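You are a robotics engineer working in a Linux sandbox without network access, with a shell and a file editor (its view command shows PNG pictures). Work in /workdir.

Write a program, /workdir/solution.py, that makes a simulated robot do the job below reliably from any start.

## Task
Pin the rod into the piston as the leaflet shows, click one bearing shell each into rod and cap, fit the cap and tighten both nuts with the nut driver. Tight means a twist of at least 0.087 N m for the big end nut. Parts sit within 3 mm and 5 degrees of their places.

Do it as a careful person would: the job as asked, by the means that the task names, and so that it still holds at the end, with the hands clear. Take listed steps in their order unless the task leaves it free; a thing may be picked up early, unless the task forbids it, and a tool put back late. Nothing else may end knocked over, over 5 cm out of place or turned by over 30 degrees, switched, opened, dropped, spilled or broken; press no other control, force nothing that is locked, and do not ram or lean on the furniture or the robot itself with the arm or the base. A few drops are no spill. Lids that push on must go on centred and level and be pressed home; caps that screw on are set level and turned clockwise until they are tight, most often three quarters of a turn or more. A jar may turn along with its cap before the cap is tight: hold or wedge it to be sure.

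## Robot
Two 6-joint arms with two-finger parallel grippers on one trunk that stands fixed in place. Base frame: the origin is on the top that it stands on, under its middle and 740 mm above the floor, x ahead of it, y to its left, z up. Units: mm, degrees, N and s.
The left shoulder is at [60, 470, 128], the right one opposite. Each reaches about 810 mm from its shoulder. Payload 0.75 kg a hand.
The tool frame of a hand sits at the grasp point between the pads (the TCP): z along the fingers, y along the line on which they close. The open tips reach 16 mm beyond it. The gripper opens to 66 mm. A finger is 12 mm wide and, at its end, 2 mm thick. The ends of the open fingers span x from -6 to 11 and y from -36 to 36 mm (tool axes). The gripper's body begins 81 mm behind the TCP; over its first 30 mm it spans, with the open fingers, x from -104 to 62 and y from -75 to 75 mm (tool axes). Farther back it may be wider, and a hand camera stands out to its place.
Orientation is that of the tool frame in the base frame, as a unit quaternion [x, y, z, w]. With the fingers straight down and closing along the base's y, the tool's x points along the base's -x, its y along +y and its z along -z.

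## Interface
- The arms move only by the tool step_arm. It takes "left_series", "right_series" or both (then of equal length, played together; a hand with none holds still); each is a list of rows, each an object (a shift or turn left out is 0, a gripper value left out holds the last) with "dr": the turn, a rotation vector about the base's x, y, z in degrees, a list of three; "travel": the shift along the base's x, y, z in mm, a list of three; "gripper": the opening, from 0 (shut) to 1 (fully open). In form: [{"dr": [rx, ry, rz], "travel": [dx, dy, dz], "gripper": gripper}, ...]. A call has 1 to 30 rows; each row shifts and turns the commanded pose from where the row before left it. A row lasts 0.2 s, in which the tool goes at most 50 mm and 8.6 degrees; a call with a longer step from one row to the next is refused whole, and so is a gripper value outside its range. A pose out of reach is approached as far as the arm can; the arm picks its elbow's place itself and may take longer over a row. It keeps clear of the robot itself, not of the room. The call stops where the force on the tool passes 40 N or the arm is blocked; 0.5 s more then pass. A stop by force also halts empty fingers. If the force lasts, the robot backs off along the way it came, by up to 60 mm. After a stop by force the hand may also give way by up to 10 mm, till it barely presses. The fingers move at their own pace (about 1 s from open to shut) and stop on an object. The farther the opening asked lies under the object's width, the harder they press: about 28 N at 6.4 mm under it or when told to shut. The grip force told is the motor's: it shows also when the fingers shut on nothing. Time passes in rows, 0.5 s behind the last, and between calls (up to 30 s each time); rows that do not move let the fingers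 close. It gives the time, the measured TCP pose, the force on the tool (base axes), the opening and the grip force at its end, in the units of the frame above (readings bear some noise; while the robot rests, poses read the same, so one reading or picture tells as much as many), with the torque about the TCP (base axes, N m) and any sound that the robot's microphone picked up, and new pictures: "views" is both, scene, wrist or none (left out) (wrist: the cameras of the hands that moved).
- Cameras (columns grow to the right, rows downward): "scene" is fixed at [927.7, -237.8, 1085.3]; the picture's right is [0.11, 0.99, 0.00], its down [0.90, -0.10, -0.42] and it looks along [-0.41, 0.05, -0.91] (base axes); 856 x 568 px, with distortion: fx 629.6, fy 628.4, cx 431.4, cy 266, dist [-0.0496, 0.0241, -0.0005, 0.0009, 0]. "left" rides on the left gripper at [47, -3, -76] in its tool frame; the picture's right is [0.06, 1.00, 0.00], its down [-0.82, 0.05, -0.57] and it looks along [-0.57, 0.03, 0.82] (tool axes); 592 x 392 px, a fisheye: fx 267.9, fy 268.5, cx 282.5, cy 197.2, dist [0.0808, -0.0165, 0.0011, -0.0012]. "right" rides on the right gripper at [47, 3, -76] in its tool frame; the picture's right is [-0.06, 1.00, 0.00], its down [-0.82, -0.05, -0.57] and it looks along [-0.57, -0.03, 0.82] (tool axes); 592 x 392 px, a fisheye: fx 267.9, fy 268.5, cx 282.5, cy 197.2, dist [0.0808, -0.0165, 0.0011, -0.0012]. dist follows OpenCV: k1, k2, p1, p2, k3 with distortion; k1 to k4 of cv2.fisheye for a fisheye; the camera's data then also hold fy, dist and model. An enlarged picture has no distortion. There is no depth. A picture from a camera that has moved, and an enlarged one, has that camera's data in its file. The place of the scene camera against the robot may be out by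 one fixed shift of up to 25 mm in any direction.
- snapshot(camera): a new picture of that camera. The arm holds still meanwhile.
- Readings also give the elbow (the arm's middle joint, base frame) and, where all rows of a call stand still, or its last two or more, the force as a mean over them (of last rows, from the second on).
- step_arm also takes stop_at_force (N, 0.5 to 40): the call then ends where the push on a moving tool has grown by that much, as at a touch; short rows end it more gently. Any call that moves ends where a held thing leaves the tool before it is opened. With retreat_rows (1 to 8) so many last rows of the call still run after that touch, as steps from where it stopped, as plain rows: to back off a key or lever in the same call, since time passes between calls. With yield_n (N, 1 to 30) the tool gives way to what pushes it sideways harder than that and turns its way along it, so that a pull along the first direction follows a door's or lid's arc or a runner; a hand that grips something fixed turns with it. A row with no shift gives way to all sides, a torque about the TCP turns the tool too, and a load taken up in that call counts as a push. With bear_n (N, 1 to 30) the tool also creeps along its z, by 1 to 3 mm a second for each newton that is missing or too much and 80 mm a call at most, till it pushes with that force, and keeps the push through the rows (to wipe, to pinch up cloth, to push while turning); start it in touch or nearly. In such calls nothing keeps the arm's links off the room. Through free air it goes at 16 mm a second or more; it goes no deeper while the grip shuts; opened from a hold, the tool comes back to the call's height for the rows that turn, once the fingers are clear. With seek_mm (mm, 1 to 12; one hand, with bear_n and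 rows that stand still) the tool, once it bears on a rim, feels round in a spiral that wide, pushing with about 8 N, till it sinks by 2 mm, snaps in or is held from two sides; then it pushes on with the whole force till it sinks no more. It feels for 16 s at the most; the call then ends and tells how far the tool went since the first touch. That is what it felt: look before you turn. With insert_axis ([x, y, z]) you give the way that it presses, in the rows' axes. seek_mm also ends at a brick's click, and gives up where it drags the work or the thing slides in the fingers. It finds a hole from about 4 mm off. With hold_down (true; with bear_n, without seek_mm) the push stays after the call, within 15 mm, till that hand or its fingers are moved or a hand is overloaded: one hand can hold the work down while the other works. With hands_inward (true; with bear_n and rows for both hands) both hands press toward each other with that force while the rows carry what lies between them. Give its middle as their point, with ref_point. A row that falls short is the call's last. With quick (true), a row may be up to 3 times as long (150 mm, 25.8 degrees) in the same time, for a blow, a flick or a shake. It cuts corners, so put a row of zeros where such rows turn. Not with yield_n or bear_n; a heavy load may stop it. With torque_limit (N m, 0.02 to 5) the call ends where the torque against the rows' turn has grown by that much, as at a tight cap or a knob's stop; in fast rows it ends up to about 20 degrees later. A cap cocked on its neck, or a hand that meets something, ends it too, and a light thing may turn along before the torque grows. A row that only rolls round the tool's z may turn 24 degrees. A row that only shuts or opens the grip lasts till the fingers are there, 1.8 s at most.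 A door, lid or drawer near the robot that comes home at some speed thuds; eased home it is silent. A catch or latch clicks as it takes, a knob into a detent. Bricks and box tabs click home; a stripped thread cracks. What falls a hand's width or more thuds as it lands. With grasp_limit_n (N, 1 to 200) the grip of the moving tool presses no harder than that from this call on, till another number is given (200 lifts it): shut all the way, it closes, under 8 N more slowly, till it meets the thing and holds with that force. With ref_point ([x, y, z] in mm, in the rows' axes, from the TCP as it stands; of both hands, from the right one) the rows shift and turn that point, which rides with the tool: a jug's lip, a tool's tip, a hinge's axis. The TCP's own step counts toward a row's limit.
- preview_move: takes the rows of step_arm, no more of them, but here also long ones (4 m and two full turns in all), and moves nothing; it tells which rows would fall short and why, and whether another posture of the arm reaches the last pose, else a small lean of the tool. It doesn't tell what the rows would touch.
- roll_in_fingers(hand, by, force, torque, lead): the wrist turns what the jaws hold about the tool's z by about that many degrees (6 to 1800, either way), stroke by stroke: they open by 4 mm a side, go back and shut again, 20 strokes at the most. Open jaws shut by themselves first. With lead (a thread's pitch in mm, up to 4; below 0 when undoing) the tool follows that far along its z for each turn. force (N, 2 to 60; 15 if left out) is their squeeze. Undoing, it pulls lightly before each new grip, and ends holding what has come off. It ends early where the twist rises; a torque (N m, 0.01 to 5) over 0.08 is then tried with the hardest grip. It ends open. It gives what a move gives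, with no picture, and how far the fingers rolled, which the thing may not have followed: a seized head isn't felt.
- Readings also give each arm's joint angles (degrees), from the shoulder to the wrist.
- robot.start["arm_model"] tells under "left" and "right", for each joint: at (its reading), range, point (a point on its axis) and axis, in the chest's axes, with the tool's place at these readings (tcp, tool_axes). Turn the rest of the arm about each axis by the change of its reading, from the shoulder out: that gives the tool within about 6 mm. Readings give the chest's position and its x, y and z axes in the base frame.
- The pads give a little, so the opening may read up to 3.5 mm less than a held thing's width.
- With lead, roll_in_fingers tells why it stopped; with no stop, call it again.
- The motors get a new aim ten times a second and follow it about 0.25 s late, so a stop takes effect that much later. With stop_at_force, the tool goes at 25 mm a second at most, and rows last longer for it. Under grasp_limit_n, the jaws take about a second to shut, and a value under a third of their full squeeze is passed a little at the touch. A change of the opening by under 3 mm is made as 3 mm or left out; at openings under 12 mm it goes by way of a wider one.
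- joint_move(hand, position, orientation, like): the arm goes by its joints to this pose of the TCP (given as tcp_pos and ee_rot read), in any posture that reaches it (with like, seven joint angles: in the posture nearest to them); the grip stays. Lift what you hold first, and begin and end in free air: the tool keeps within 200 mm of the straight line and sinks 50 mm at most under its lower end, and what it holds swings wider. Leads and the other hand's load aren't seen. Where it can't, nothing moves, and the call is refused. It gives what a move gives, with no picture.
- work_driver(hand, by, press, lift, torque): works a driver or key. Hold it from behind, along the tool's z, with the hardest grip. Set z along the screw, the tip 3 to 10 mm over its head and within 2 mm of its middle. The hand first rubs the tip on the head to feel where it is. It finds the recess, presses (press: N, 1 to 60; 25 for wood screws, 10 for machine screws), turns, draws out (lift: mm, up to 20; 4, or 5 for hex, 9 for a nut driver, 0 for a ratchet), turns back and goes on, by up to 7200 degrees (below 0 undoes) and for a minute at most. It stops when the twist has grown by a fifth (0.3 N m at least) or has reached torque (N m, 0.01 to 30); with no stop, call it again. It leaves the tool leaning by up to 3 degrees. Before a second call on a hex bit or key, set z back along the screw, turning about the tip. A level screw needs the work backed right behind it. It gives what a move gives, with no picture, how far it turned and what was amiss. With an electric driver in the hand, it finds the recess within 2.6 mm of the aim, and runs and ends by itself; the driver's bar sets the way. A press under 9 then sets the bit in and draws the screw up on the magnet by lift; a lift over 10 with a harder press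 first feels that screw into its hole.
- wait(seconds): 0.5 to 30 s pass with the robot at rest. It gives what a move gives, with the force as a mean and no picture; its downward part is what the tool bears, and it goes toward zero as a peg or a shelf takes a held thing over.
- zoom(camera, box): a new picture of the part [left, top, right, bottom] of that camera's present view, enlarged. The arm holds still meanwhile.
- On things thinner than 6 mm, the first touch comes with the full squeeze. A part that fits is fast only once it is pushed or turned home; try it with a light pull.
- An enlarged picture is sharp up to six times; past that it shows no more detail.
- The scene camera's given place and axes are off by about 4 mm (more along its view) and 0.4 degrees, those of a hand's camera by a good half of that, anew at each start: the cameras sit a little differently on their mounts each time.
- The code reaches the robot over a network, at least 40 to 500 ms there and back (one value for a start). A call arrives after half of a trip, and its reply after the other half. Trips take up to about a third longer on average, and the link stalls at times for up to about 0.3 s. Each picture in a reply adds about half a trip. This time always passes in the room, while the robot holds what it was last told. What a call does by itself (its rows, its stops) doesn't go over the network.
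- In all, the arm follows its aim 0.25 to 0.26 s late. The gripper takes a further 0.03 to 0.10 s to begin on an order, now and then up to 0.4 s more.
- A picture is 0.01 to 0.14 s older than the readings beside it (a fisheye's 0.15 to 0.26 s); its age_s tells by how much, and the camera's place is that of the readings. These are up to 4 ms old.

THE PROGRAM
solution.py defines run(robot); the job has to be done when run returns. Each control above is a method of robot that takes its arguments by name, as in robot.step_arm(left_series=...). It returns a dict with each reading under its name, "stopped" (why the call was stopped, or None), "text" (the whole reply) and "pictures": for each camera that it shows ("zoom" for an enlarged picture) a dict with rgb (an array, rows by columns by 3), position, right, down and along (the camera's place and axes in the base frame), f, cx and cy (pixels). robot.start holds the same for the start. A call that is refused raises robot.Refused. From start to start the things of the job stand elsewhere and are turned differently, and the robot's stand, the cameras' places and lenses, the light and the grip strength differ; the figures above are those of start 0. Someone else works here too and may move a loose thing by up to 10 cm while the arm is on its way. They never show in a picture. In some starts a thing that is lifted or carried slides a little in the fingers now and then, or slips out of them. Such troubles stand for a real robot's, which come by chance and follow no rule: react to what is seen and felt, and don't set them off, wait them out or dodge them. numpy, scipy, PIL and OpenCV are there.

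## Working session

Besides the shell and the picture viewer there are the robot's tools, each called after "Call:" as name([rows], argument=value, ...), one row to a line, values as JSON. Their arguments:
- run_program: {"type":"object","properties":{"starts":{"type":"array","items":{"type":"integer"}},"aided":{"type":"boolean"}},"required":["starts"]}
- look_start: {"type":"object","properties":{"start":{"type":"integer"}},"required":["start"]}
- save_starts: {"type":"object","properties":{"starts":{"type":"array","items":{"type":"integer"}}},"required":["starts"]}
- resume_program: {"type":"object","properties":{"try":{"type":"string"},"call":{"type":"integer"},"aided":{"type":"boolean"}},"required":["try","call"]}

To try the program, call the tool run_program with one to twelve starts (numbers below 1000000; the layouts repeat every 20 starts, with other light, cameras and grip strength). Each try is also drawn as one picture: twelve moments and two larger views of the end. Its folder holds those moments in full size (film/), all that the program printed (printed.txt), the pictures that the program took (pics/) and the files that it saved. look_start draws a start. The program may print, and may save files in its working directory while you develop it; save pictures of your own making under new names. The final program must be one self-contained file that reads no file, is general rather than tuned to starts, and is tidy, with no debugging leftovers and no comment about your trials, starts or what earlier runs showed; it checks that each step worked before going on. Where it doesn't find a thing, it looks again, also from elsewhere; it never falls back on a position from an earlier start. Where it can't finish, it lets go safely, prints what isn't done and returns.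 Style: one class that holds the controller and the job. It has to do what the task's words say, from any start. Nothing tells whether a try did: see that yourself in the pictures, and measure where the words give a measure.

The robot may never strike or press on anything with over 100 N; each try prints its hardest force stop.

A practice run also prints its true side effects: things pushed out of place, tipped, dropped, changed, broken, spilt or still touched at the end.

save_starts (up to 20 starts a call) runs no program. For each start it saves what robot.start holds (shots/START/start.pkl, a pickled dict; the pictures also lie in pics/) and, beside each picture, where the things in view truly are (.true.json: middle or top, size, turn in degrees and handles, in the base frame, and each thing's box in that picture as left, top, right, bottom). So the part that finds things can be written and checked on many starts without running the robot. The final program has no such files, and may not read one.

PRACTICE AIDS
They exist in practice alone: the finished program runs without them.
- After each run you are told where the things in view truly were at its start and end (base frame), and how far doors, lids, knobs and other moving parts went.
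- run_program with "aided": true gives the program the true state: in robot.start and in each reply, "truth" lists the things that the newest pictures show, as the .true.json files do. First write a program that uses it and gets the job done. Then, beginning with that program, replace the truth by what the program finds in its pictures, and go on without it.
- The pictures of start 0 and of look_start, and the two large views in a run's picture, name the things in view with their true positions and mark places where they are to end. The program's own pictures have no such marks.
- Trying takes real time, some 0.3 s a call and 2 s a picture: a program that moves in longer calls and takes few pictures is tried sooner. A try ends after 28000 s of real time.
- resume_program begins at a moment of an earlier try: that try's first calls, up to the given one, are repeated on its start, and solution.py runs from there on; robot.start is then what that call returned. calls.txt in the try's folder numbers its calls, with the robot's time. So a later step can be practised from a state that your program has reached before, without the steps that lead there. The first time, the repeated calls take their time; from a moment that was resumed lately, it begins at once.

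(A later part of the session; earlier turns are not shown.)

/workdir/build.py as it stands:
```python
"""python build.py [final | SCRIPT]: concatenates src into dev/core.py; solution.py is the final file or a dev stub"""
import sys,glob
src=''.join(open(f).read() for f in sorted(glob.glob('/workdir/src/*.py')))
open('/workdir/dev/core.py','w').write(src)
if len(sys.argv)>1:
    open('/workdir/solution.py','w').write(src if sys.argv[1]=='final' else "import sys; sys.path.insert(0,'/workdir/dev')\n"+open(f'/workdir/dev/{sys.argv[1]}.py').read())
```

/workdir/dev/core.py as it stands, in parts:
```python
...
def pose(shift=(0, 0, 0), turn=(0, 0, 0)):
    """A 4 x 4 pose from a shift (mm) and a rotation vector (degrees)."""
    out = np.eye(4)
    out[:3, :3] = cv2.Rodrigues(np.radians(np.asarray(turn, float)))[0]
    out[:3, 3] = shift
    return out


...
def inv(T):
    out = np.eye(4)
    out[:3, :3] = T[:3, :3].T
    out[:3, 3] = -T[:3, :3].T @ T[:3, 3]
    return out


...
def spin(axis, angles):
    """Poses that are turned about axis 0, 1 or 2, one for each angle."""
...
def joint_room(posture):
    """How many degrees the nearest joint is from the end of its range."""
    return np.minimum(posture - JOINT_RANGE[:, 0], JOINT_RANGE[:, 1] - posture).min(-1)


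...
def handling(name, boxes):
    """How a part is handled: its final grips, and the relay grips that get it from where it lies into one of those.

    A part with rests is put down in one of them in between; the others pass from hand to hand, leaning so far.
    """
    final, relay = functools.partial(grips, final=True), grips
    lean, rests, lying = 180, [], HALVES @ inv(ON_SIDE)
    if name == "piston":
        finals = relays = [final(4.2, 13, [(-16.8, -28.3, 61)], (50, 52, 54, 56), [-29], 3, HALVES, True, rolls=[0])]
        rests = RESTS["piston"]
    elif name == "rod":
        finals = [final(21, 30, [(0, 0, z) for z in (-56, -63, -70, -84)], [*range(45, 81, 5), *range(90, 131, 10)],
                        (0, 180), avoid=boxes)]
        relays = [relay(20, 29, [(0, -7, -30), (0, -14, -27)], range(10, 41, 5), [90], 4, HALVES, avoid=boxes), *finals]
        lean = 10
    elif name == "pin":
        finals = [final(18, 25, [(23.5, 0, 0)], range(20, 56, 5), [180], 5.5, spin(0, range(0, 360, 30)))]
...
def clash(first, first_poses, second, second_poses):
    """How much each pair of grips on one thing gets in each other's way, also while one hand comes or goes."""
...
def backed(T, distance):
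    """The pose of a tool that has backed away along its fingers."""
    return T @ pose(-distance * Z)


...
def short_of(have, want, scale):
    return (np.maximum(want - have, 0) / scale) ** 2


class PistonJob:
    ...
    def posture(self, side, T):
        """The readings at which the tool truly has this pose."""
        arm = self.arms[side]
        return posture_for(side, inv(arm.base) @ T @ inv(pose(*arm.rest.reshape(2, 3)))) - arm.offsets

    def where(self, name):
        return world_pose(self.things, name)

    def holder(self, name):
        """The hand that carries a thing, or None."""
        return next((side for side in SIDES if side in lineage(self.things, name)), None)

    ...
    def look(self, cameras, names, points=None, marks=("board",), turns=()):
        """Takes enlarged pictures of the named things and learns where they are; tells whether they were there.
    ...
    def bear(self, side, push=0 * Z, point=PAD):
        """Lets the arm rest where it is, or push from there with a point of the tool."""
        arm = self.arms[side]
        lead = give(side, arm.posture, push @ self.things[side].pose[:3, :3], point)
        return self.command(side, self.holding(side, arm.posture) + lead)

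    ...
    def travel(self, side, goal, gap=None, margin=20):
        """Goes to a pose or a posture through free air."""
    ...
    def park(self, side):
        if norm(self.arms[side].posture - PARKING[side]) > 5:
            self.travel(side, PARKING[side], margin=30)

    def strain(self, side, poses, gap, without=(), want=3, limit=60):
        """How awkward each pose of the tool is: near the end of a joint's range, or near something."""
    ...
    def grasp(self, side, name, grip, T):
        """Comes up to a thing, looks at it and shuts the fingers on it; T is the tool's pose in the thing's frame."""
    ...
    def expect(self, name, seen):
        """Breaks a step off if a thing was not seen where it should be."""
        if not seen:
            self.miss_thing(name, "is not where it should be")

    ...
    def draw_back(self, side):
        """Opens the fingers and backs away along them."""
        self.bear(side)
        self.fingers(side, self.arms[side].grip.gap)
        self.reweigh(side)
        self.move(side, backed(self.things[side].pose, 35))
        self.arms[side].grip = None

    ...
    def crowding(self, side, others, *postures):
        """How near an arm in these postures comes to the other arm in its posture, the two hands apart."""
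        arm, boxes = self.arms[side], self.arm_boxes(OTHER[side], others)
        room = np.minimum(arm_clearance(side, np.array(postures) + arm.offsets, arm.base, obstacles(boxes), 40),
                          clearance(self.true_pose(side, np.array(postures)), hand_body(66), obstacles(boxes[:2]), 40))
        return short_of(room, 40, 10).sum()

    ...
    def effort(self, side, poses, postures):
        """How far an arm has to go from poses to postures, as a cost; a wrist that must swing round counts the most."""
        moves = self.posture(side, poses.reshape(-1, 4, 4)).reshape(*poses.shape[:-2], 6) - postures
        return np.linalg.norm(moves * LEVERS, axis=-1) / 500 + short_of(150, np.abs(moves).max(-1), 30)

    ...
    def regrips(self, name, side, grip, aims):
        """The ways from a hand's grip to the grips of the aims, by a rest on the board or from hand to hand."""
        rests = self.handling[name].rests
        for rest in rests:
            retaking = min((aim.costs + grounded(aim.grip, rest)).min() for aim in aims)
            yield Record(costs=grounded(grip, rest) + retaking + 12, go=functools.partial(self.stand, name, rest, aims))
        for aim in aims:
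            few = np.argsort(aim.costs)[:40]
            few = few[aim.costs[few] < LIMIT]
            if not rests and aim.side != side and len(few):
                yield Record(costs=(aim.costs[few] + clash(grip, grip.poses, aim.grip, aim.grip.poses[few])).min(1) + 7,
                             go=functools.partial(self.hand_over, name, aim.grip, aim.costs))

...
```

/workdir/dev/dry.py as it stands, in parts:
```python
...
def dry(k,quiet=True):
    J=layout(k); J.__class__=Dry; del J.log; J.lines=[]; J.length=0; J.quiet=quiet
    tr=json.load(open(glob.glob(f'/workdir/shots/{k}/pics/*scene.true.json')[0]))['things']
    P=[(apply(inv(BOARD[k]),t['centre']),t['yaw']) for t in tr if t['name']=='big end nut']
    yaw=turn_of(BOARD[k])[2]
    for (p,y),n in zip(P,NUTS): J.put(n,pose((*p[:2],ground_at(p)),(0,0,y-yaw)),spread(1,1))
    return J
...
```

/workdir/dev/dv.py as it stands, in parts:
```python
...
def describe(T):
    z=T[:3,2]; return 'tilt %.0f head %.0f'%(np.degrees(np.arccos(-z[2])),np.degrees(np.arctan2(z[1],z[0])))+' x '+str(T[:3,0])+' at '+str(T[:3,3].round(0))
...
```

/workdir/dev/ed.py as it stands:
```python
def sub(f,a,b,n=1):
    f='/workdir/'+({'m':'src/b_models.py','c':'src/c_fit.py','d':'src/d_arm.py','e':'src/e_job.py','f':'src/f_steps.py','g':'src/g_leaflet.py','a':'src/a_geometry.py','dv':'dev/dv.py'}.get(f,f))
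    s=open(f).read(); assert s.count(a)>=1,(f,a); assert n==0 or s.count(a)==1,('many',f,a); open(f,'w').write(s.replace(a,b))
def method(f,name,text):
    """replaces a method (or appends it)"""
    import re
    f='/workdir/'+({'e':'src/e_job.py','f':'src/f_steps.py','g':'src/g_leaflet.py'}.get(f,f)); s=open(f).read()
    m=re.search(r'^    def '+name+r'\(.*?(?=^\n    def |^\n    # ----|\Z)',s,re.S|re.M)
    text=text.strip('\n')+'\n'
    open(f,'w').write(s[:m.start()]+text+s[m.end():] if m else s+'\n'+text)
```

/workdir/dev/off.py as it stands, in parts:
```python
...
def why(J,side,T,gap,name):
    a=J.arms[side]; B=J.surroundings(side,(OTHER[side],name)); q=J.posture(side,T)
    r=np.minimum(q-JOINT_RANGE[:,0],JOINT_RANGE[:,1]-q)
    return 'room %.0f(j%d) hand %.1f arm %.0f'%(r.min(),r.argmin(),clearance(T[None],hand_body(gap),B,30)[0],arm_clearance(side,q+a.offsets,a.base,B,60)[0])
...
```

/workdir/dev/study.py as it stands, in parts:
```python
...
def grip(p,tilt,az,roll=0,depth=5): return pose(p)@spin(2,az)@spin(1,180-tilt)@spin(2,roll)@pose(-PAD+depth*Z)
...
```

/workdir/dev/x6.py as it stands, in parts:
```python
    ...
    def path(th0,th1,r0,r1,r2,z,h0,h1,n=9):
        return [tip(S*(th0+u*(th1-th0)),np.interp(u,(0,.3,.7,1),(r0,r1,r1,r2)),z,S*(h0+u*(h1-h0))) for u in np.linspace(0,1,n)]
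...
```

```bash
cd /workdir; grep -n '"piston"' old/src_056b/e_job.py | head -5; grep -n -A3 'name == "piston"' old/src_056b/e_job.py; grep -h "choose piston\|fingers.*0 ->" runs/056_start20/log.txt | head -6; cd dev; python dry.py 1-1 0,5,16 v | grep -v "^advance\|^   " | head -60
```

```text
6:PARTS = ("piston", "rod", "pin", "cap", "shell 1", "shell 2", "driver", *NUTS)
7:HOME_DOUBTS = {"piston": spread((0.3, 0.3, 0.1), (0.1, 0.1, 1)), "rod": spread((0.7, 0.7, 0.2), (0.4, 0.4, 1.5)),
58:    if name == "piston":
131:        self.models = {"board": board_model(), "leaflet": leaflet_model(), "piston": piston_model(), "rod": rod_model(),
655:            if self.load(side) != "piston":
58:    if name == "piston":
59-        final = relays = [grips(4.2, 13, [(-16.8, -28.3, 63.6)], (50, 52, 54, 56), [-29], turns=HALVES, mirror=True, rolls=[0])]
60-        upright = pose(-BOARD_TOP * Z)
61-    elif name == "rod":
[21 t38] choose piston lsl 13.6 4.2 4.2 tilt 50 head -29 x [ 0.56 -0.31  0.77] at [-27. -22.  69.] 0.1s
[30 t52] fingers left 0 -> 4.0 force 29.8
[56 t89] fingers left 0 -> 4.0 force 30.0
[101 t152] fingers right 0 -> 19.8 force 30.2
[117 t174] fingers left 0 -> 20.5 force 29.6
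[148 t205] fingers left 30 -> 30.6 force 0.0
=== STEP 1 turning the piston's open side to the robot
choose piston ls 22.4 4.2 tilt 56 head -29 x [-0.49  0.27 -0.83] at [-25. -24.  71.] 0.1s
travel left tilt 56 head -29 x [-0.49  0.27 -0.83] at [-54.  -8.  93.] 0.2s
travel left tilt 56 head 70 x [-0.19 -0.53 -0.83] at [-32. 267.  96.] 0.2s
choose piston ld 10.1 4.2 tilt 52 head -110 x [ 0.21  0.58 -0.79] at [-88. 307.  72.] 0.0s
travel left tilt 52 head -110 x [ 0.21  0.58 -0.79] at [-77. 336.  96.] 0.2s
travel left tilt 52 head -29 x [-0.54  0.3  -0.79] at [-78. -24. 128.] 0.2s
The rod is pinned into the piston, both shells and the cap are in, and both nuts are tight.
travel left tilt 10 head -25 x [-0.89  0.42 -0.17] at [-250.  326.  336.] 0.1s
0 done 2s len 4.4 piston ls 22.4 | piston ld 10.1
=== STEP 1 turning the piston's open side to the robot
choose piston ls 20.3 4.2 tilt 56 head -29 x [-0.49  0.27 -0.83] at [-25. -24.  71.] 0.0s
travel left tilt 56 head -29 x [-0.49  0.27 -0.83] at [-54.  -8.  93.] 0.2s
travel left tilt 56 head 62 x [-0.26 -0.49 -0.83] at [-32. 237.  96.] 0.3s
choose piston ld 10.2 4.2 tilt 52 head -118 x [ 0.29  0.54 -0.79] at [-81. 285.  72.] 0.0s
travel left tilt 52 head -118 x [ 0.29  0.54 -0.79] at [-66. 313.  96.] 0.2s
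travel left tilt 52 head -29 x [-0.54  0.3  -0.79] at [-78. -24. 128.] 0.4s
The rod is pinned into the piston, both shells and the cap are in, and both nuts are tight.
travel left tilt 10 head -25 x [-0.89  0.42 -0.17] at [-200.  376.  336.] 0.1s
5 done 2s len 4.3 piston ls 20.3 | piston ld 10.2
=== STEP 1 turning the piston's open side to the robot
choose piston rs 19.0 4.2 tilt 56 head -29 x [-0.49  0.27 -0.83] at [-25. -24.  71.] 0.0s
travel right tilt 56 head -29 x [-0.49  0.27 -0.83] at [-54.  -8.  93.] 0.1s
travel right tilt 56 head 44 x [-0.4  -0.39 -0.83] at [-96.  -9.  96.] 0.3s
choose piston ls 16.8 4.2 tilt 50 head -78 x [-0.14  0.63 -0.77] at [-81.  37.  72.] 0.0s
travel right tilt 10 head -20 x [-0.93  0.34 -0.17] at [-291. -197.  336.] 0.0s
travel left tilt 50 head -78 x [-0.14  0.63 -0.77] at [-88.  67.  98.] 0.1s
travel left tilt 50 head -45 x [-0.46  0.45 -0.77] at [-86. -28.  97.] 0.1s
choose piston rd 7.8 4.2 tilt 54 head -103 x [ 0.13  0.57 -0.81] at [-133.  -41.   71.] 0.0s
travel left tilt 10 head -70 x [-0.34  0.93 -0.17] at [212. 306. 336.] 0.1s
travel right tilt 54 head -103 x [ 0.13  0.57 -0.81] at [-126.  -10.   95.] 0.1s
travel right tilt 54 head -29 x [-0.51  0.28 -0.81] at [-78. -24. 127.] 0.1s
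The rod is pinned into the piston, both shells and the cap are in, and both nuts are tight.
travel right tilt 10 head -20 x [-0.93  0.34 -0.17] at [-291. -197.  336.] 0.2s
16 done 3s len 6.8 piston rs 19.0 | piston ls 16.8 | piston rd 7.8
```

```bash
cd /workdir/dev; python - <<'E'
from ed import *
sub('e','final(4.2, 13, [(-16.8, -28.3, 61)], (50, 52, 54, 56)','final(4.2, 12, [(-16.8, -28.3, 61.5)], (50, 52, 54, 56)')
E
cd ..; python build.py; cd dev; (python dry.py 1-7 0,2,4,6,8,10,12,14,16,18 > /tmp/d1.txt 2>&1 &  python dry.py 1-7 1,3,5,7,9,11,13,15,17,19 > /tmp/d2.txt 2>&1; wait); cat /tmp/d1.txt /tmp/d2.txt | sort -n | cut -c1-420
```

```text
0 done 14s len 21.3 piston ls 20.9 | piston ld 8.9 | rod rh 13.2 | rod ld 1.0 | pin rh 8.4 | pin ld 12.1 | shell 2 rd 6.0 | shell 1 rh 7.5 | shell 1 ld 0.6 | cap lh 7.5 | cap rd 1.2
1 done 35s len 21.2 piston rs 18.9 | piston rd 8.9 | rod rh 17.1 | rod rh 17.1 | rod lh 10.1 | rod rd 5.7 | pin rh 10.3 | pin ld 3.3 | shell 2 rd 6.0 | shell 1 rh 7.5 | shell 1 ld 0.6 | cap lh 7.5 | cap rd 1.2 TROUBLE Unfinished('there is no free way for the left arm') travel:1601 < travel:59 < grasp:1669 < hand_over:1
2 done 15s len 20.1 piston rs 18.9 | piston rd 8.9 | rod rh 12.0 | rod ld 0.5 | pin rh 8.4 | pin ld 12.1 | shell 2 rd 6.0 | shell 1 rh 7.5 | shell 1 ld 0.6 | cap lh 7.5 | cap rd 1.2
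3 done 28s len 21.3 piston rs 18.9 | piston rd 8.9 | rod rh 19.2 | rod lh 12.2 | rod rd 13.1 | pin rh 10.6 | pin ld 14.3 | shell 2 rd 6.0 | shell 1 rh 7.5 | shell 1 ld 0.6 | cap lh 7.5 | cap rd 0.9 WARN range right [ 41.67  27.44  38.01  15.71 113.87  80.59]
4 done 15s len 19.7 piston rs 18.9 | piston rd 8.9 | rod rh 16.0 | rod ld 4.6 | pin rh 8.4 | pin ld 12.1 | shell 2 rd 6.0 | shell 1 rh 7.5 | shell 1 ld 0.6 | cap lh 7.5 | cap rd 1.2
5 done 28s len 20.7 piston ls 19.0 | piston ld 9.0 | rod rh 16.0 | rod lh 9.0 | rod rd 5.2 | pin rh 9.2 | pin ld 2.9 | shell 2 rd 0.9 | shell 1 rh 7.0 | shell 1 ld 0.7 | cap lh 7.0 | cap rd 1.6
6 done 14s len 21.4 piston ls 20.9 | piston ld 9.2 | rod rh 12.0 | rod ld 0.5 | pin rh 8.4 | pin ld 12.1 | shell 2 rd 6.0 | shell 1 rh 7.5 | shell 1 ld 0.6 | cap lh 7.5 | cap rd 1.2
7 done 28s len 21.0 piston rs 18.9 | piston rd 9.0 | rod rh 22.1 | rod lh 15.1 | rod rd 16.0 | pin rh 9.9 | pin ld 2.9 | shell 2 rd 6.0 | shell 1 rh 7.5 | shell 1 ld 0.6 | cap lh 7.5 | cap rd 1.2 WARN range right [ 41.67  27.44  38.01  15.71 113.87  80.59]
8 done 16s len 19.7 piston rs 18.9 | piston rd 8.9 | rod rh 14.3 | rod ld 2.9 | pin rh 8.4 | pin ld 12.1 | shell 2 rd 6.0 | shell 1 rh 7.5 | shell 1 ld 0.6 | cap lh 7.5 | cap rd 1.2
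9 done 15s len 19.5 piston ls 19.2 | piston ld 7.9 | rod rh 12.7 | rod ld 1.5 | pin rh 8.3 | pin ld 8.2 | shell 2 rd 4.7 | shell 1 rh 7.4 | shell 1 ld 0.7 | cap lh 7.1 | cap rd 2.6
10 done 22s len 21.1 piston ls 21.6 | piston ld 9.1 | rod rh 14.6 | rod lh 8.0 | rod rd 4.4 | pin rh 9.2 | pin ld 2.9 | shell 2 rd 1.2 | shell 1 rh 7.4 | shell 1 ld 0.6 | cap lh 7.0 | cap rd 2.6
11 done 28s len 21.5 piston ls 18.8 | piston ld 8.5 | rod rh 14.0 | rod lh 7.0 | rod rd 2.0 | pin rh 8.0 | pin ld 1.7 | shell 2 rd 0.8 | shell 1 rh 7.0 | shell 1 ld 6.0 | cap lh 7.0 | cap rd 3.4
12 done 15s len 20.0 piston ls 20.9 | piston ld 8.9 | rod rh 12.3 | rod ld 0.8 | pin rh 8.4 | pin ld 12.1 | shell 2 rd 6.0 | shell 1 rh 7.5 | shell 1 ld 0.6 | cap lh 7.5 | cap rd 1.2
13 done 16s len 19.4 piston rs 18.9 | piston rd 8.9 | rod rh 16.4 | rod ld 5.0 | pin rh 8.4 | pin ld 12.1 | shell 2 rd 6.0 | shell 1 rh 7.5 | shell 1 ld 0.6 | cap lh 7.5 | cap rd 1.2
14 done 16s len 19.2 piston rs 18.9 | piston rd 9.0 | rod rh 12.7 | rod ld 1.4 | pin rh 8.4 | pin ld 12.1 | shell 2 rd 6.0 | shell 1 rh 7.5 | shell 1 ld 0.6 | cap lh 7.5 | cap rd 1.2
15 done 17s len 19.4 piston ls 19.0 | piston ld 9.1 | rod rh 12.5 | rod ld 1.0 | pin rh 7.9 | pin ld 1.6 | shell 2 rd 0.9 | shell 1 rh 7.0 | shell 1 ld 5.1 | cap lh 7.0 | cap rd 4.0
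16 done 21s len 23.6 piston rs 17.7 | piston ls 16.2 | piston rd 6.8 | rod rh 8.1 | rod ld 2.6 | pin rh 10.8 | pin ld 5.4 | shell 2 rh 8.0 | shell 2 ld 1.8 | shell 1 rd 3.9 | cap rh 7.1 | cap ld 0.6
17 done 13s len 20.5 piston rs 18.9 | piston ld 8.6 | rod rh 12.0 | rod ld 1.0 | pin rh 8.4 | pin ld 12.1 | shell 2 rd 6.0 | shell 1 rh 7.5 | shell 1 ld 0.6 | cap lh 7.5 | cap rd 1.2
18 done 20s len 20.8 piston rs 18.9 | piston rd 9.0 | rod rh 11.0 | rod ld 16.0 | pin rh 8.4 | pin ld 12.1 | shell 2 rd 6.0 | shell 1 rh 7.5 | shell 1 ld 0.6 | cap lh 7.5 | cap rd 1.2
19 done 13s len 21.2 piston ls 20.9 | piston ld 8.9 | rod rh 12.0 | rod ld 0.5 | pin rh 8.4 | pin ld 12.1 | shell 2 rd 6.0 | shell 1 rh 7.5 | shell 1 ld 0.6 | cap lh 7.5 | cap rd 1.2
```

```bash
cd /workdir/dev; cat > /tmp/p13.py <<'E'
import sys; sys.path.insert(0,'/workdir/dev')
from dry import *
name=sys.argv[2]
for k in map(int,sys.argv[1].split(',')):
    J=dry(k); print('LAYOUT',k,J.where('leaflet')[:3,3]); J.things['piston'].pose=spin(2,180)
    if name=='pin': J.things['rod'].pose=pose(166*Z)
    o=J.choose
    def ch(n,lift,places,before):
        c=o(n,lift,places,before); i=c.costs.argmin(); g=c.grip.poses[i]
        print(J.lines[-1][:120],'| in thing',describe(g))
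        print('    here',why(J,c.side,J.where(n)@g,round(c.grip.gap),n),'own %.1f'%c.grip.costs[i])
        if c.go is None:
            T=places[c.best[i]]@g; print('    place',describe(T),why(J,c.side,T,round(c.grip.gap),n),'| back',why(J,c.side,backed(T,40),round(c.grip.gap),n),*['| '+why(J,c.side,pose(b)@T,round(c.grip.width),n) for b in before])
        return c
    J.choose=ch
    try: {'rod':J.set_rod,'pin':J.insert_pin}[name]()
    except Unfinished as e: print('!!',e)
E
python /tmp/p13.py 18,3,7,1 rod; python /tmp/p13.py 0,3 pin
```

```text
LAYOUT 18 [-251.44   34.47    0.99]
choose rod rh 11.0 20 tilt 15 head 90 x [-0.   -0.97 -0.26] at [ -70. -174.  137.] 0.3s | in thing tilt 15 head 90 x [-0.   -0.97 -0.26] at [  0. -14. -14.]
    here room 30(j2) hand 3.4 arm 55 own 0.2
choose rod ld 16.0 21 tilt 85 head -84 x [ 0.02  0.09 -1.  ] at [-168. -131.  236.] 0.1s | in thing tilt 90 head 0 x [ 0.  0. -1.] at [-13.   0. -53.]
    here room 24(j4) hand 30.0 arm 60 own 0.0
    place tilt 90 head -0 x [ 0. -0. -1.] at [-13.   0. 113.] room 14(j1) hand 8.2 arm 28 | back room 17(j1) hand 17.1 arm 10 | room 18(j1) hand 7.6 arm 33
LAYOUT 3 [-240.73  -59.43    1.09]
choose rod rh 19.2 20 tilt 20 head 90 x [-0.    0.94  0.34] at [ -70. -174.  132.] 9.6s | in thing tilt 20 head 90 x [-0.    0.94  0.34] at [ -0. -14. -20.]
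    here room 35(j1) hand 3.3 arm 48 own 0.0
choose rod lh 12.2 21 tilt 76 head -122 x [-0.22 -0.14  0.97] at [-184. -129.  198.] 0.1s | in thing tilt 80 head 180 x [-0.17 -0.    0.98] at [ 13.  -0. -85.]
    here room 4(j2) hand 27.0 arm 19 own 0.0
choose rod rd 13.1 21 tilt 59 head 68 x [0.05 0.53 0.85] at [-131.  -67.  321.] 0.1s | in thing tilt 65 head 0 x [0.42 0.   0.91] at [-13.  -0. -60.]
    here room 28(j4) hand 30.0 arm 60 own 0.0
    place tilt 65 head 0 x [0.42 0.   0.91] at [-13.  -0. 106.] room 6(j1) hand 4.9 arm 11 | back room 13(j1) hand 20.0 arm 13 | room 2(j2) hand 5.4 arm 14
LAYOUT 7 [-215.37   84.56    1.04]
choose rod rh 22.1 20 tilt 20 head 90 x [-0.    0.94  0.34] at [ -70. -174.  132.] 8.0s | in thing tilt 20 head 90 x [-0.    0.94  0.34] at [ -0. -14. -20.]
    here room 35(j1) hand 3.3 arm 48 own 0.0
choose rod lh 15.1 21 tilt 76 head -122 x [-0.22 -0.14  0.97] at [-184. -129.  198.] 0.1s | in thing tilt 80 head 180 x [-0.17 -0.    0.98] at [ 13.  -0. -85.]
    here room 4(j2) hand 27.0 arm -2 own 0.0
choose rod rd 16.0 21 tilt 59 head 68 x [0.05 0.53 0.85] at [-131.  -67.  321.] 0.1s | in thing tilt 65 head 0 x [0.42 0.   0.91] at [-13.  -0. -60.]
    here room 28(j4) hand 30.0 arm 60 own 0.0
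    place tilt 65 head 0 x [0.42 0.   0.91] at [-13.  -0. 106.] room 6(j1) hand 4.9 arm 12 | back room 13(j1) hand 12.1 arm 2 | room 2(j2) hand 5.4 arm 23
LAYOUT 1 [-204.77  113.2     1.04]
choose rod rh 17.1 20 tilt 20 head 90 x [-0.    0.94  0.34] at [ -70. -174.  132.] 9.5s | in thing tilt 20 head 90 x [-0.    0.94  0.34] at [ -0. -14. -20.]
    here room 35(j1) hand 3.3 arm 48 own 0.0
!! there is no free way for the left arm
LAYOUT 0 [-218.09  -63.81    0.97]
choose pin rh 8.4 18 tilt 29 head 58 x [-0.97  0.11 -0.23] at [  61. -154.   44.] 3.0s | in thing tilt 29 head 58 x [-0.97  0.11 -0.23] at [ 1. -4. 10.]
    here room 12(j1) hand 2.9 arm 59 own 0.8
choose pin ld 12.1 18 tilt 70 head -87 x [ 0.25 -0.32  0.91] at [-169.  -97.  323.] 2.4s | in thing tilt 90 head 120 x [-0.87 -0.5   0.  ] at [32. -8. -0.]
    here room 32(j4) hand 30.0 arm 60 own 0.0
    place tilt 30 head -9 x [0.87 0.04 0.5 ] at [-47.   1.  54.] room 18(j1) hand 2.5 arm 46 | back room 24(j1) hand 23.5 arm 55 | room 25(j1) hand 6.5 arm 44 | room 26(j1) hand 6.2 arm 43
LAYOUT 3 [-240.73  -59.43    1.09]
choose pin rh 10.6 18 tilt 29 head 58 x [-0.97  0.11 -0.23] at [  61. -154.   44.] 2.8s | in thing tilt 29 head 58 x [-0.97  0.11 -0.23] at [ 1. -4. 10.]
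    here room 12(j1) hand 2.9 arm 59 own 0.8
choose pin ld 14.3 18 tilt 70 head -87 x [ 0.25 -0.32  0.91] at [-169.  -97.  323.] 2.8s | in thing tilt 90 head 120 x [-0.87 -0.5   0.  ] at [32. -8. -0.]
    here room 32(j4) hand 30.0 arm 60 own 0.0
    place tilt 30 head -9 x [0.87 0.04 0.5 ] at [-47.   1.  54.] room 18(j1) hand 2.5 arm 12 | back room 24(j1) hand 23.5 arm 25 | room 25(j1) hand 8.1 arm 11 | room 26(j1) hand 7.9 arm 13
```

```bash
cd /workdir/dev; python - <<'E'
from ed import *
method('f','hand_over','''
    def hand_over(self, name, aim):
        """Passes a thing in the air to the other hand, which takes it by a grip that suits the aim."""
        giver, dice, lean = self.holder(name), np.random.default_rng(0), self.handling[name].lean
        taker, grip, held = aim.side, aim.grip, inv(self.things[name].pose)
        costs = aim.costs + clash(self.arms[giver].grip, held[None], grip, grip.poses)[0]
        first, tilt, second = dice.uniform(0, (360, lean, 360), (20000, 3)).T
        places = spin(2, first) @ spin(1, tilt) @ spin(2, second)
        places[:, :3, 3] = dice.uniform((300, -200, 240), (580, 200, 500), (len(places), 3))
        places = self.arms[giver].base @ places
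        places = places[joint_room(self.posture(giver, places @ held)) > 5]
        choices = []
        for k in np.argsort(costs)[:30]:
            if choices and costs[k] + 2 > min(choice[0] for choice in choices):
                break
            ends = [(giver, places @ held), (taker, places @ grip.poses[k]), (taker, backed(places @ grip.poses[k], 40))]
            postures = np.array([self.posture(side, T) for side, T in ends])
            cost = short_of(joint_room(postures), 25, 10).sum(0) + self.effort(giver, ends[0][1], self.arms[giver].posture)
            cost += self.effort(taker, ends[1][1], aim.postures[k]) / 2
            good = np.argsort(cost)[:150]
            cost = costs[k] + cost[good] + sum(self.strain(side, T[good], 66, [name], 20) for side, T in ends)
            choices += [(c + self.crowding(taker, *postures[:, n]), k, places[n]) for c, n in sorted(zip(cost, good))[:10]]
        _, k, place = min(choices, key=lambda choice: choice[0])
        self.travel(giver, place @ held, margin=25)
        self.bear(giver)
        self.grasp(taker, name, grip, grip.poses[k])
        self.draw_back(giver)
        self.park(giver)
        self.expect(name, self.look([taker], [name]) or self.look([taker, "scene"], [name]))
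''')
sub('f','functools.partial(self.hand_over, name, aim.grip, aim.costs)','functools.partial(self.hand_over, name, aim)')
E
cd ..; python build.py; cd dev;  python /tmp/p13.py 18,3,7,1 rod > /tmp/a.txt & python /tmp/p13.py 0,3 pin; wait; cat /tmp/a.txt
```

```text
LAYOUT 0 [-218.09  -63.81    0.97]
choose pin rh 8.4 18 tilt 29 head 58 x [-0.97  0.11 -0.23] at [  61. -154.   44.] 2.9s | in thing tilt 29 head 58 x [-0.97  0.11 -0.23] at [ 1. -4. 10.]
    here room 12(j1) hand 2.9 arm 59 own 0.8
choose pin ld 1.2 18 tilt 59 head -31 x [ 0.5  -0.16  0.85] at [-186.  -56.  330.] 2.6s | in thing tilt 90 head 120 x [-0.87 -0.5   0.  ] at [32. -8. -0.]
    here room 35(j2) hand 28.8 arm 60 own 0.0
    place tilt 30 head -9 x [0.87 0.04 0.5 ] at [-47.   1.  54.] room 18(j1) hand 2.5 arm 46 | back room 24(j1) hand 23.5 arm 55 | room 25(j1) hand 6.5 arm 44 | room 26(j1) hand 6.2 arm 43
LAYOUT 3 [-240.73  -59.43    1.09]
choose pin rh 10.6 18 tilt 29 head 58 x [-0.97  0.11 -0.23] at [  61. -154.   44.] 2.7s | in thing tilt 29 head 58 x [-0.97  0.11 -0.23] at [ 1. -4. 10.]
    here room 12(j1) hand 2.9 arm 59 own 0.8
choose pin ld 3.5 18 tilt 59 head -31 x [ 0.5  -0.16  0.85] at [-186.  -56.  330.] 2.4s | in thing tilt 90 head 120 x [-0.87 -0.5   0.  ] at [32. -8. -0.]
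    here room 35(j2) hand 30.0 arm 60 own 0.0
    place tilt 30 head -9 x [0.87 0.04 0.5 ] at [-47.   1.  54.] room 18(j1) hand 2.5 arm 12 | back room 24(j1) hand 23.5 arm 25 | room 25(j1) hand 8.1 arm 11 | room 26(j1) hand 7.9 arm 13
LAYOUT 18 [-251.44   34.47    0.99]
choose rod rh 11.0 20 tilt 15 head 90 x [-0.   -0.97 -0.26] at [ -70. -174.  137.] 0.3s | in thing tilt 15 head 90 x [-0.   -0.97 -0.26] at [  0. -14. -14.]
    here room 30(j2) hand 3.4 arm 55 own 0.2
choose rod ld 4.3 21 tilt 82 head -38 x [-0.08  0.12 -0.99] at [-142. -155.  276.] 0.1s | in thing tilt 90 head -0 x [ 0.  0. -1.] at [-13.   0. -53.]
    here room 18(j4) hand 30.0 arm 47 own 0.0
    place tilt 90 head -0 x [ 0. -0. -1.] at [-13.   0. 113.] room 14(j1) hand 8.2 arm 28 | back room 17(j1) hand 17.1 arm 10 | room 18(j1) hand 7.6 arm 33
LAYOUT 3 [-240.73  -59.43    1.09]
choose rod rh 19.2 20 tilt 20 head 90 x [-0.    0.94  0.34] at [ -70. -174.  132.] 8.6s | in thing tilt 20 head 90 x [-0.    0.94  0.34] at [ -0. -14. -20.]
    here room 35(j1) hand 3.3 arm 48 own 0.0
choose rod lh 12.2 21 tilt 67 head -133 x [-0.28 -0.28  0.92] at [-235.  -55.  211.] 0.1s | in thing tilt 75 head 180 x [-0.26 -0.    0.97] at [ 14.  -0. -84.]
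    here room 25(j4) hand 30.0 arm 60 own 0.0
choose rod rd 7.4 21 tilt 68 head 76 x [-0.03  0.39  0.92] at [-129.  -90.  224.] 0.1s | in thing tilt 65 head 0 x [0.42 0.   0.91] at [-13.  -0. -60.]
    here room 25(j4) hand 30.0 arm 60 own 0.0
    place tilt 65 head -0 x [0.42 0.   0.91] at [-13.   0. 106.] room 6(j1) hand 4.9 arm 11 | back room 13(j1) hand 20.0 arm 13 | room 2(j2) hand 5.4 arm 14
LAYOUT 7 [-215.37   84.56    1.04]
choose rod rh 22.1 20 tilt 20 head 90 x [-0.    0.94  0.34] at [ -70. -174.  132.] 8.5s | in thing tilt 20 head 90 x [-0.    0.94  0.34] at [ -0. -14. -20.]
    here room 35(j1) hand 3.3 arm 48 own 0.0
choose rod lh 15.1 21 tilt 67 head -133 x [-0.28 -0.28  0.92] at [-235.  -55.  211.] 0.1s | in thing tilt 75 head 180 x [-0.26 -0.    0.97] at [ 14.  -0. -84.]
    here room 25(j4) hand 30.0 arm 40 own 0.0
choose rod rd 10.3 21 tilt 68 head 76 x [-0.03  0.39  0.92] at [-129.  -90.  224.] 0.1s | in thing tilt 65 head 0 x [0.42 0.   0.91] at [-13.  -0. -60.]
    here room 25(j4) hand 30.0 arm 60 own 0.0
    place tilt 65 head -0 x [0.42 0.   0.91] at [-13.   0. 106.] room 6(j1) hand 4.9 arm 12 | back room 13(j1) hand 12.1 arm 2 | room 2(j2) hand 5.4 arm 23
LAYOUT 1 [-204.77  113.2     1.04]
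choose rod rh 17.1 20 tilt 20 head 90 x [-0.    0.94  0.34] at [ -70. -174.  132.] 10.1s | in thing tilt 20 head 90 x [-0.    0.94  0.34] at [ -0. -14. -20.]
    here room 35(j1) hand 3.3 arm 48 own 0.0
choose rod lh 10.1 21 tilt 67 head -133 x [-0.28 -0.28  0.92] at [-235.  -55.  211.] 0.1s | in thing tilt 75 head 180 x [-0.26 -0.    0.97] at [ 14.  -0. -84.]
    here room 25(j4) hand 30.0 arm 35 own 0.0
choose rod rd 5.3 21 tilt 68 head 76 x [-0.03  0.39  0.92] at [-129.  -90.  224.] 0.1s | in thing tilt 65 head 0 x [0.42 0.   0.91] at [-13.  -0. -60.]
    here room 25(j4) hand 30.0 arm 60 own 0.0
    place tilt 65 head -0 x [0.42 0.   0.91] at [-13.   0. 106.] room 6(j1) hand 4.9 arm 27 | back room 13(j1) hand 9.1 arm 14 | room 2(j2) hand 5.4 arm 40
```

```bash
cd /workdir/dev; (python dry.py 8-12 0,2,4,6,8,10,12,14,16,18 > /tmp/d1.txt 2>&1 &  python dry.py 8-12 1,3,5,7,9,11,13,15,17,19 > /tmp/d2.txt 2>&1; wait); cat /tmp/d1.txt /tmp/d2.txt | sort -n | cut -c1-420
```

```text
  z=T[:3,2]; return 'tilt %.0f head %.0f'%(np.degrees(np.arccos(-z[2])),np.degrees(np.arctan2(z[1],z[0])))+' x '+str(T[:3,0])+' at '+str(T[:3,3].round(0))
/workdir/dev/dv.py:8: RuntimeWarning: invalid value encountered in arccos
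0 done 3s len 8.1 nut 2 ld 4.4 | nut 1 ls 15.1 | nut 1 ld 5.1 | driver ld 3.7 | driver ld 3.9 | driver ld 4.4
1 done 2s len 8.2 nut 2 ld 4.1 | nut 1 ld 5.6 | driver ld 3.9 | driver ld 3.8 | driver ld 4.3
2 done 3s len 8.4 nut 1 ls 14.2 | nut 1 ld 4.1 | nut 2 ld 5.5 | driver ld 3.7 | driver ld 3.9 | driver ld 4.4
3 done 4s len 8.6 nut 2 ls 14.2 | nut 2 ld 4.0 | nut 1 ls 15.1 | nut 1 ld 5.1 | driver ld 3.7 | driver ld 3.9 | driver ld 4.4
4 done 3s len 8.4 nut 1 ld 7.8 | nut 2 ls 15.1 | nut 2 ld 5.2 | driver ld 3.7 | driver ld 3.9 | driver ld 4.4
5 done 4s len 10.4 nut 2 ls 14.2 | nut 2 ld 4.0 | nut 1 rs 14.3 | nut 1 rd 4.3 | driver ld 3.7 | driver rd 3.5 | driver ld 4.4
6 done 2s len 5.4 nut 1 ld 3.9 | nut 2 ld 9.6 | driver ld 3.7 | driver ld 4.1 | driver ld 4.1
7 FAILED 9 18s len 1.9 nut 2 ls 14.2 | nut 2 ld 4.1 | nut 1 NONE 0.0 | nut 1 NONE 0.0 | nut 1 NONE 0.0 | nut 1 NONE 0.0 TROUBLE Unfinished('there is no free way for the left arm') travel:1601 < travel:59 < drag:1938 < fetch:1888 <
8 done 4s len 8.7 nut 1 ls 14.2 | nut 1 ld 4.2 | nut 2 ls 15.1 | nut 2 ld 5.1 | driver ld 3.7 | driver ld 3.9 | driver ld 4.4
9 done 3s len 10.7 nut 2 ld 5.1 | nut 1 rs 14.5 | nut 1 rd 4.1 | driver ld 3.8 | driver rd 4.0 | driver ld 5.4
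10 done 5s len 12.2 nut 2 rs 14.3 | nut 2 rd 4.9 | nut 1 rs 14.2 | nut 1 rd 4.4 | driver ld 5.2 | driver rd 3.3 | driver rh 11.5 | driver ld 2.7
11 done 3s len 10.1 nut 2 NONE 0.0 | nut 2 ld 9.9 | nut 1 ls 14.4 | nut 1 rd 4.1 | driver ld 3.9 | driver rd 3.2 | driver ld 5.7
12 done 2s len 10.1 nut 1 ld 4.1 | nut 2 rs 15.1 | nut 2 rd 5.4 | driver ld 3.7 | driver ld 3.6 | driver ld 4.4
13 done 3s len 8.2 nut 1 ld 4.1 | nut 2 ls 15.1 | nut 2 ld 5.6 | driver ld 3.7 | driver ld 3.8 | driver ld 4.3
14 done 2s len 8.2 nut 1 ld 7.6 | nut 2 ld 11.0 | driver ld 3.7 | driver ld 3.8 | driver ld 4.3
15 done 9s len 12.3 nut 1 ls 14.3 | nut 1 ld 3.9 | nut 2 NONE 0.0 | nut 2 rs 18.1 | nut 2 rd 4.2 | driver ld 3.7 | driver rd 3.5 | driver ld 4.4
16 done 14s len 10.4 nut 2 NONE 0.0 | nut 2 ls 14.8 | nut 2 ld 3.8 | nut 1 NONE 0.0 | nut 1 ld 7.5 | driver ld 3.8 | driver rd 3.2 | driver ld 4.0
17 done 2s len 10.3 nut 2 ld 4.2 | nut 1 rs 15.4 | nut 1 rd 5.3 | driver ld 3.7 | driver ld 3.6 | driver ld 4.4
18 done 3s len 8.4 nut 2 ld 4.0 | nut 1 ls 15.1 | nut 1 ld 5.5 | driver ld 3.7 | driver ld 3.8 | driver ld 4.3
19 done 5s len 8.8 nut 1 ls 14.4 | nut 1 ld 3.9 | nut 2 ls 15.6 | nut 2 ld 5.0 | driver ld 3.7 | driver ld 3.9 | driver ld 4.4
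```

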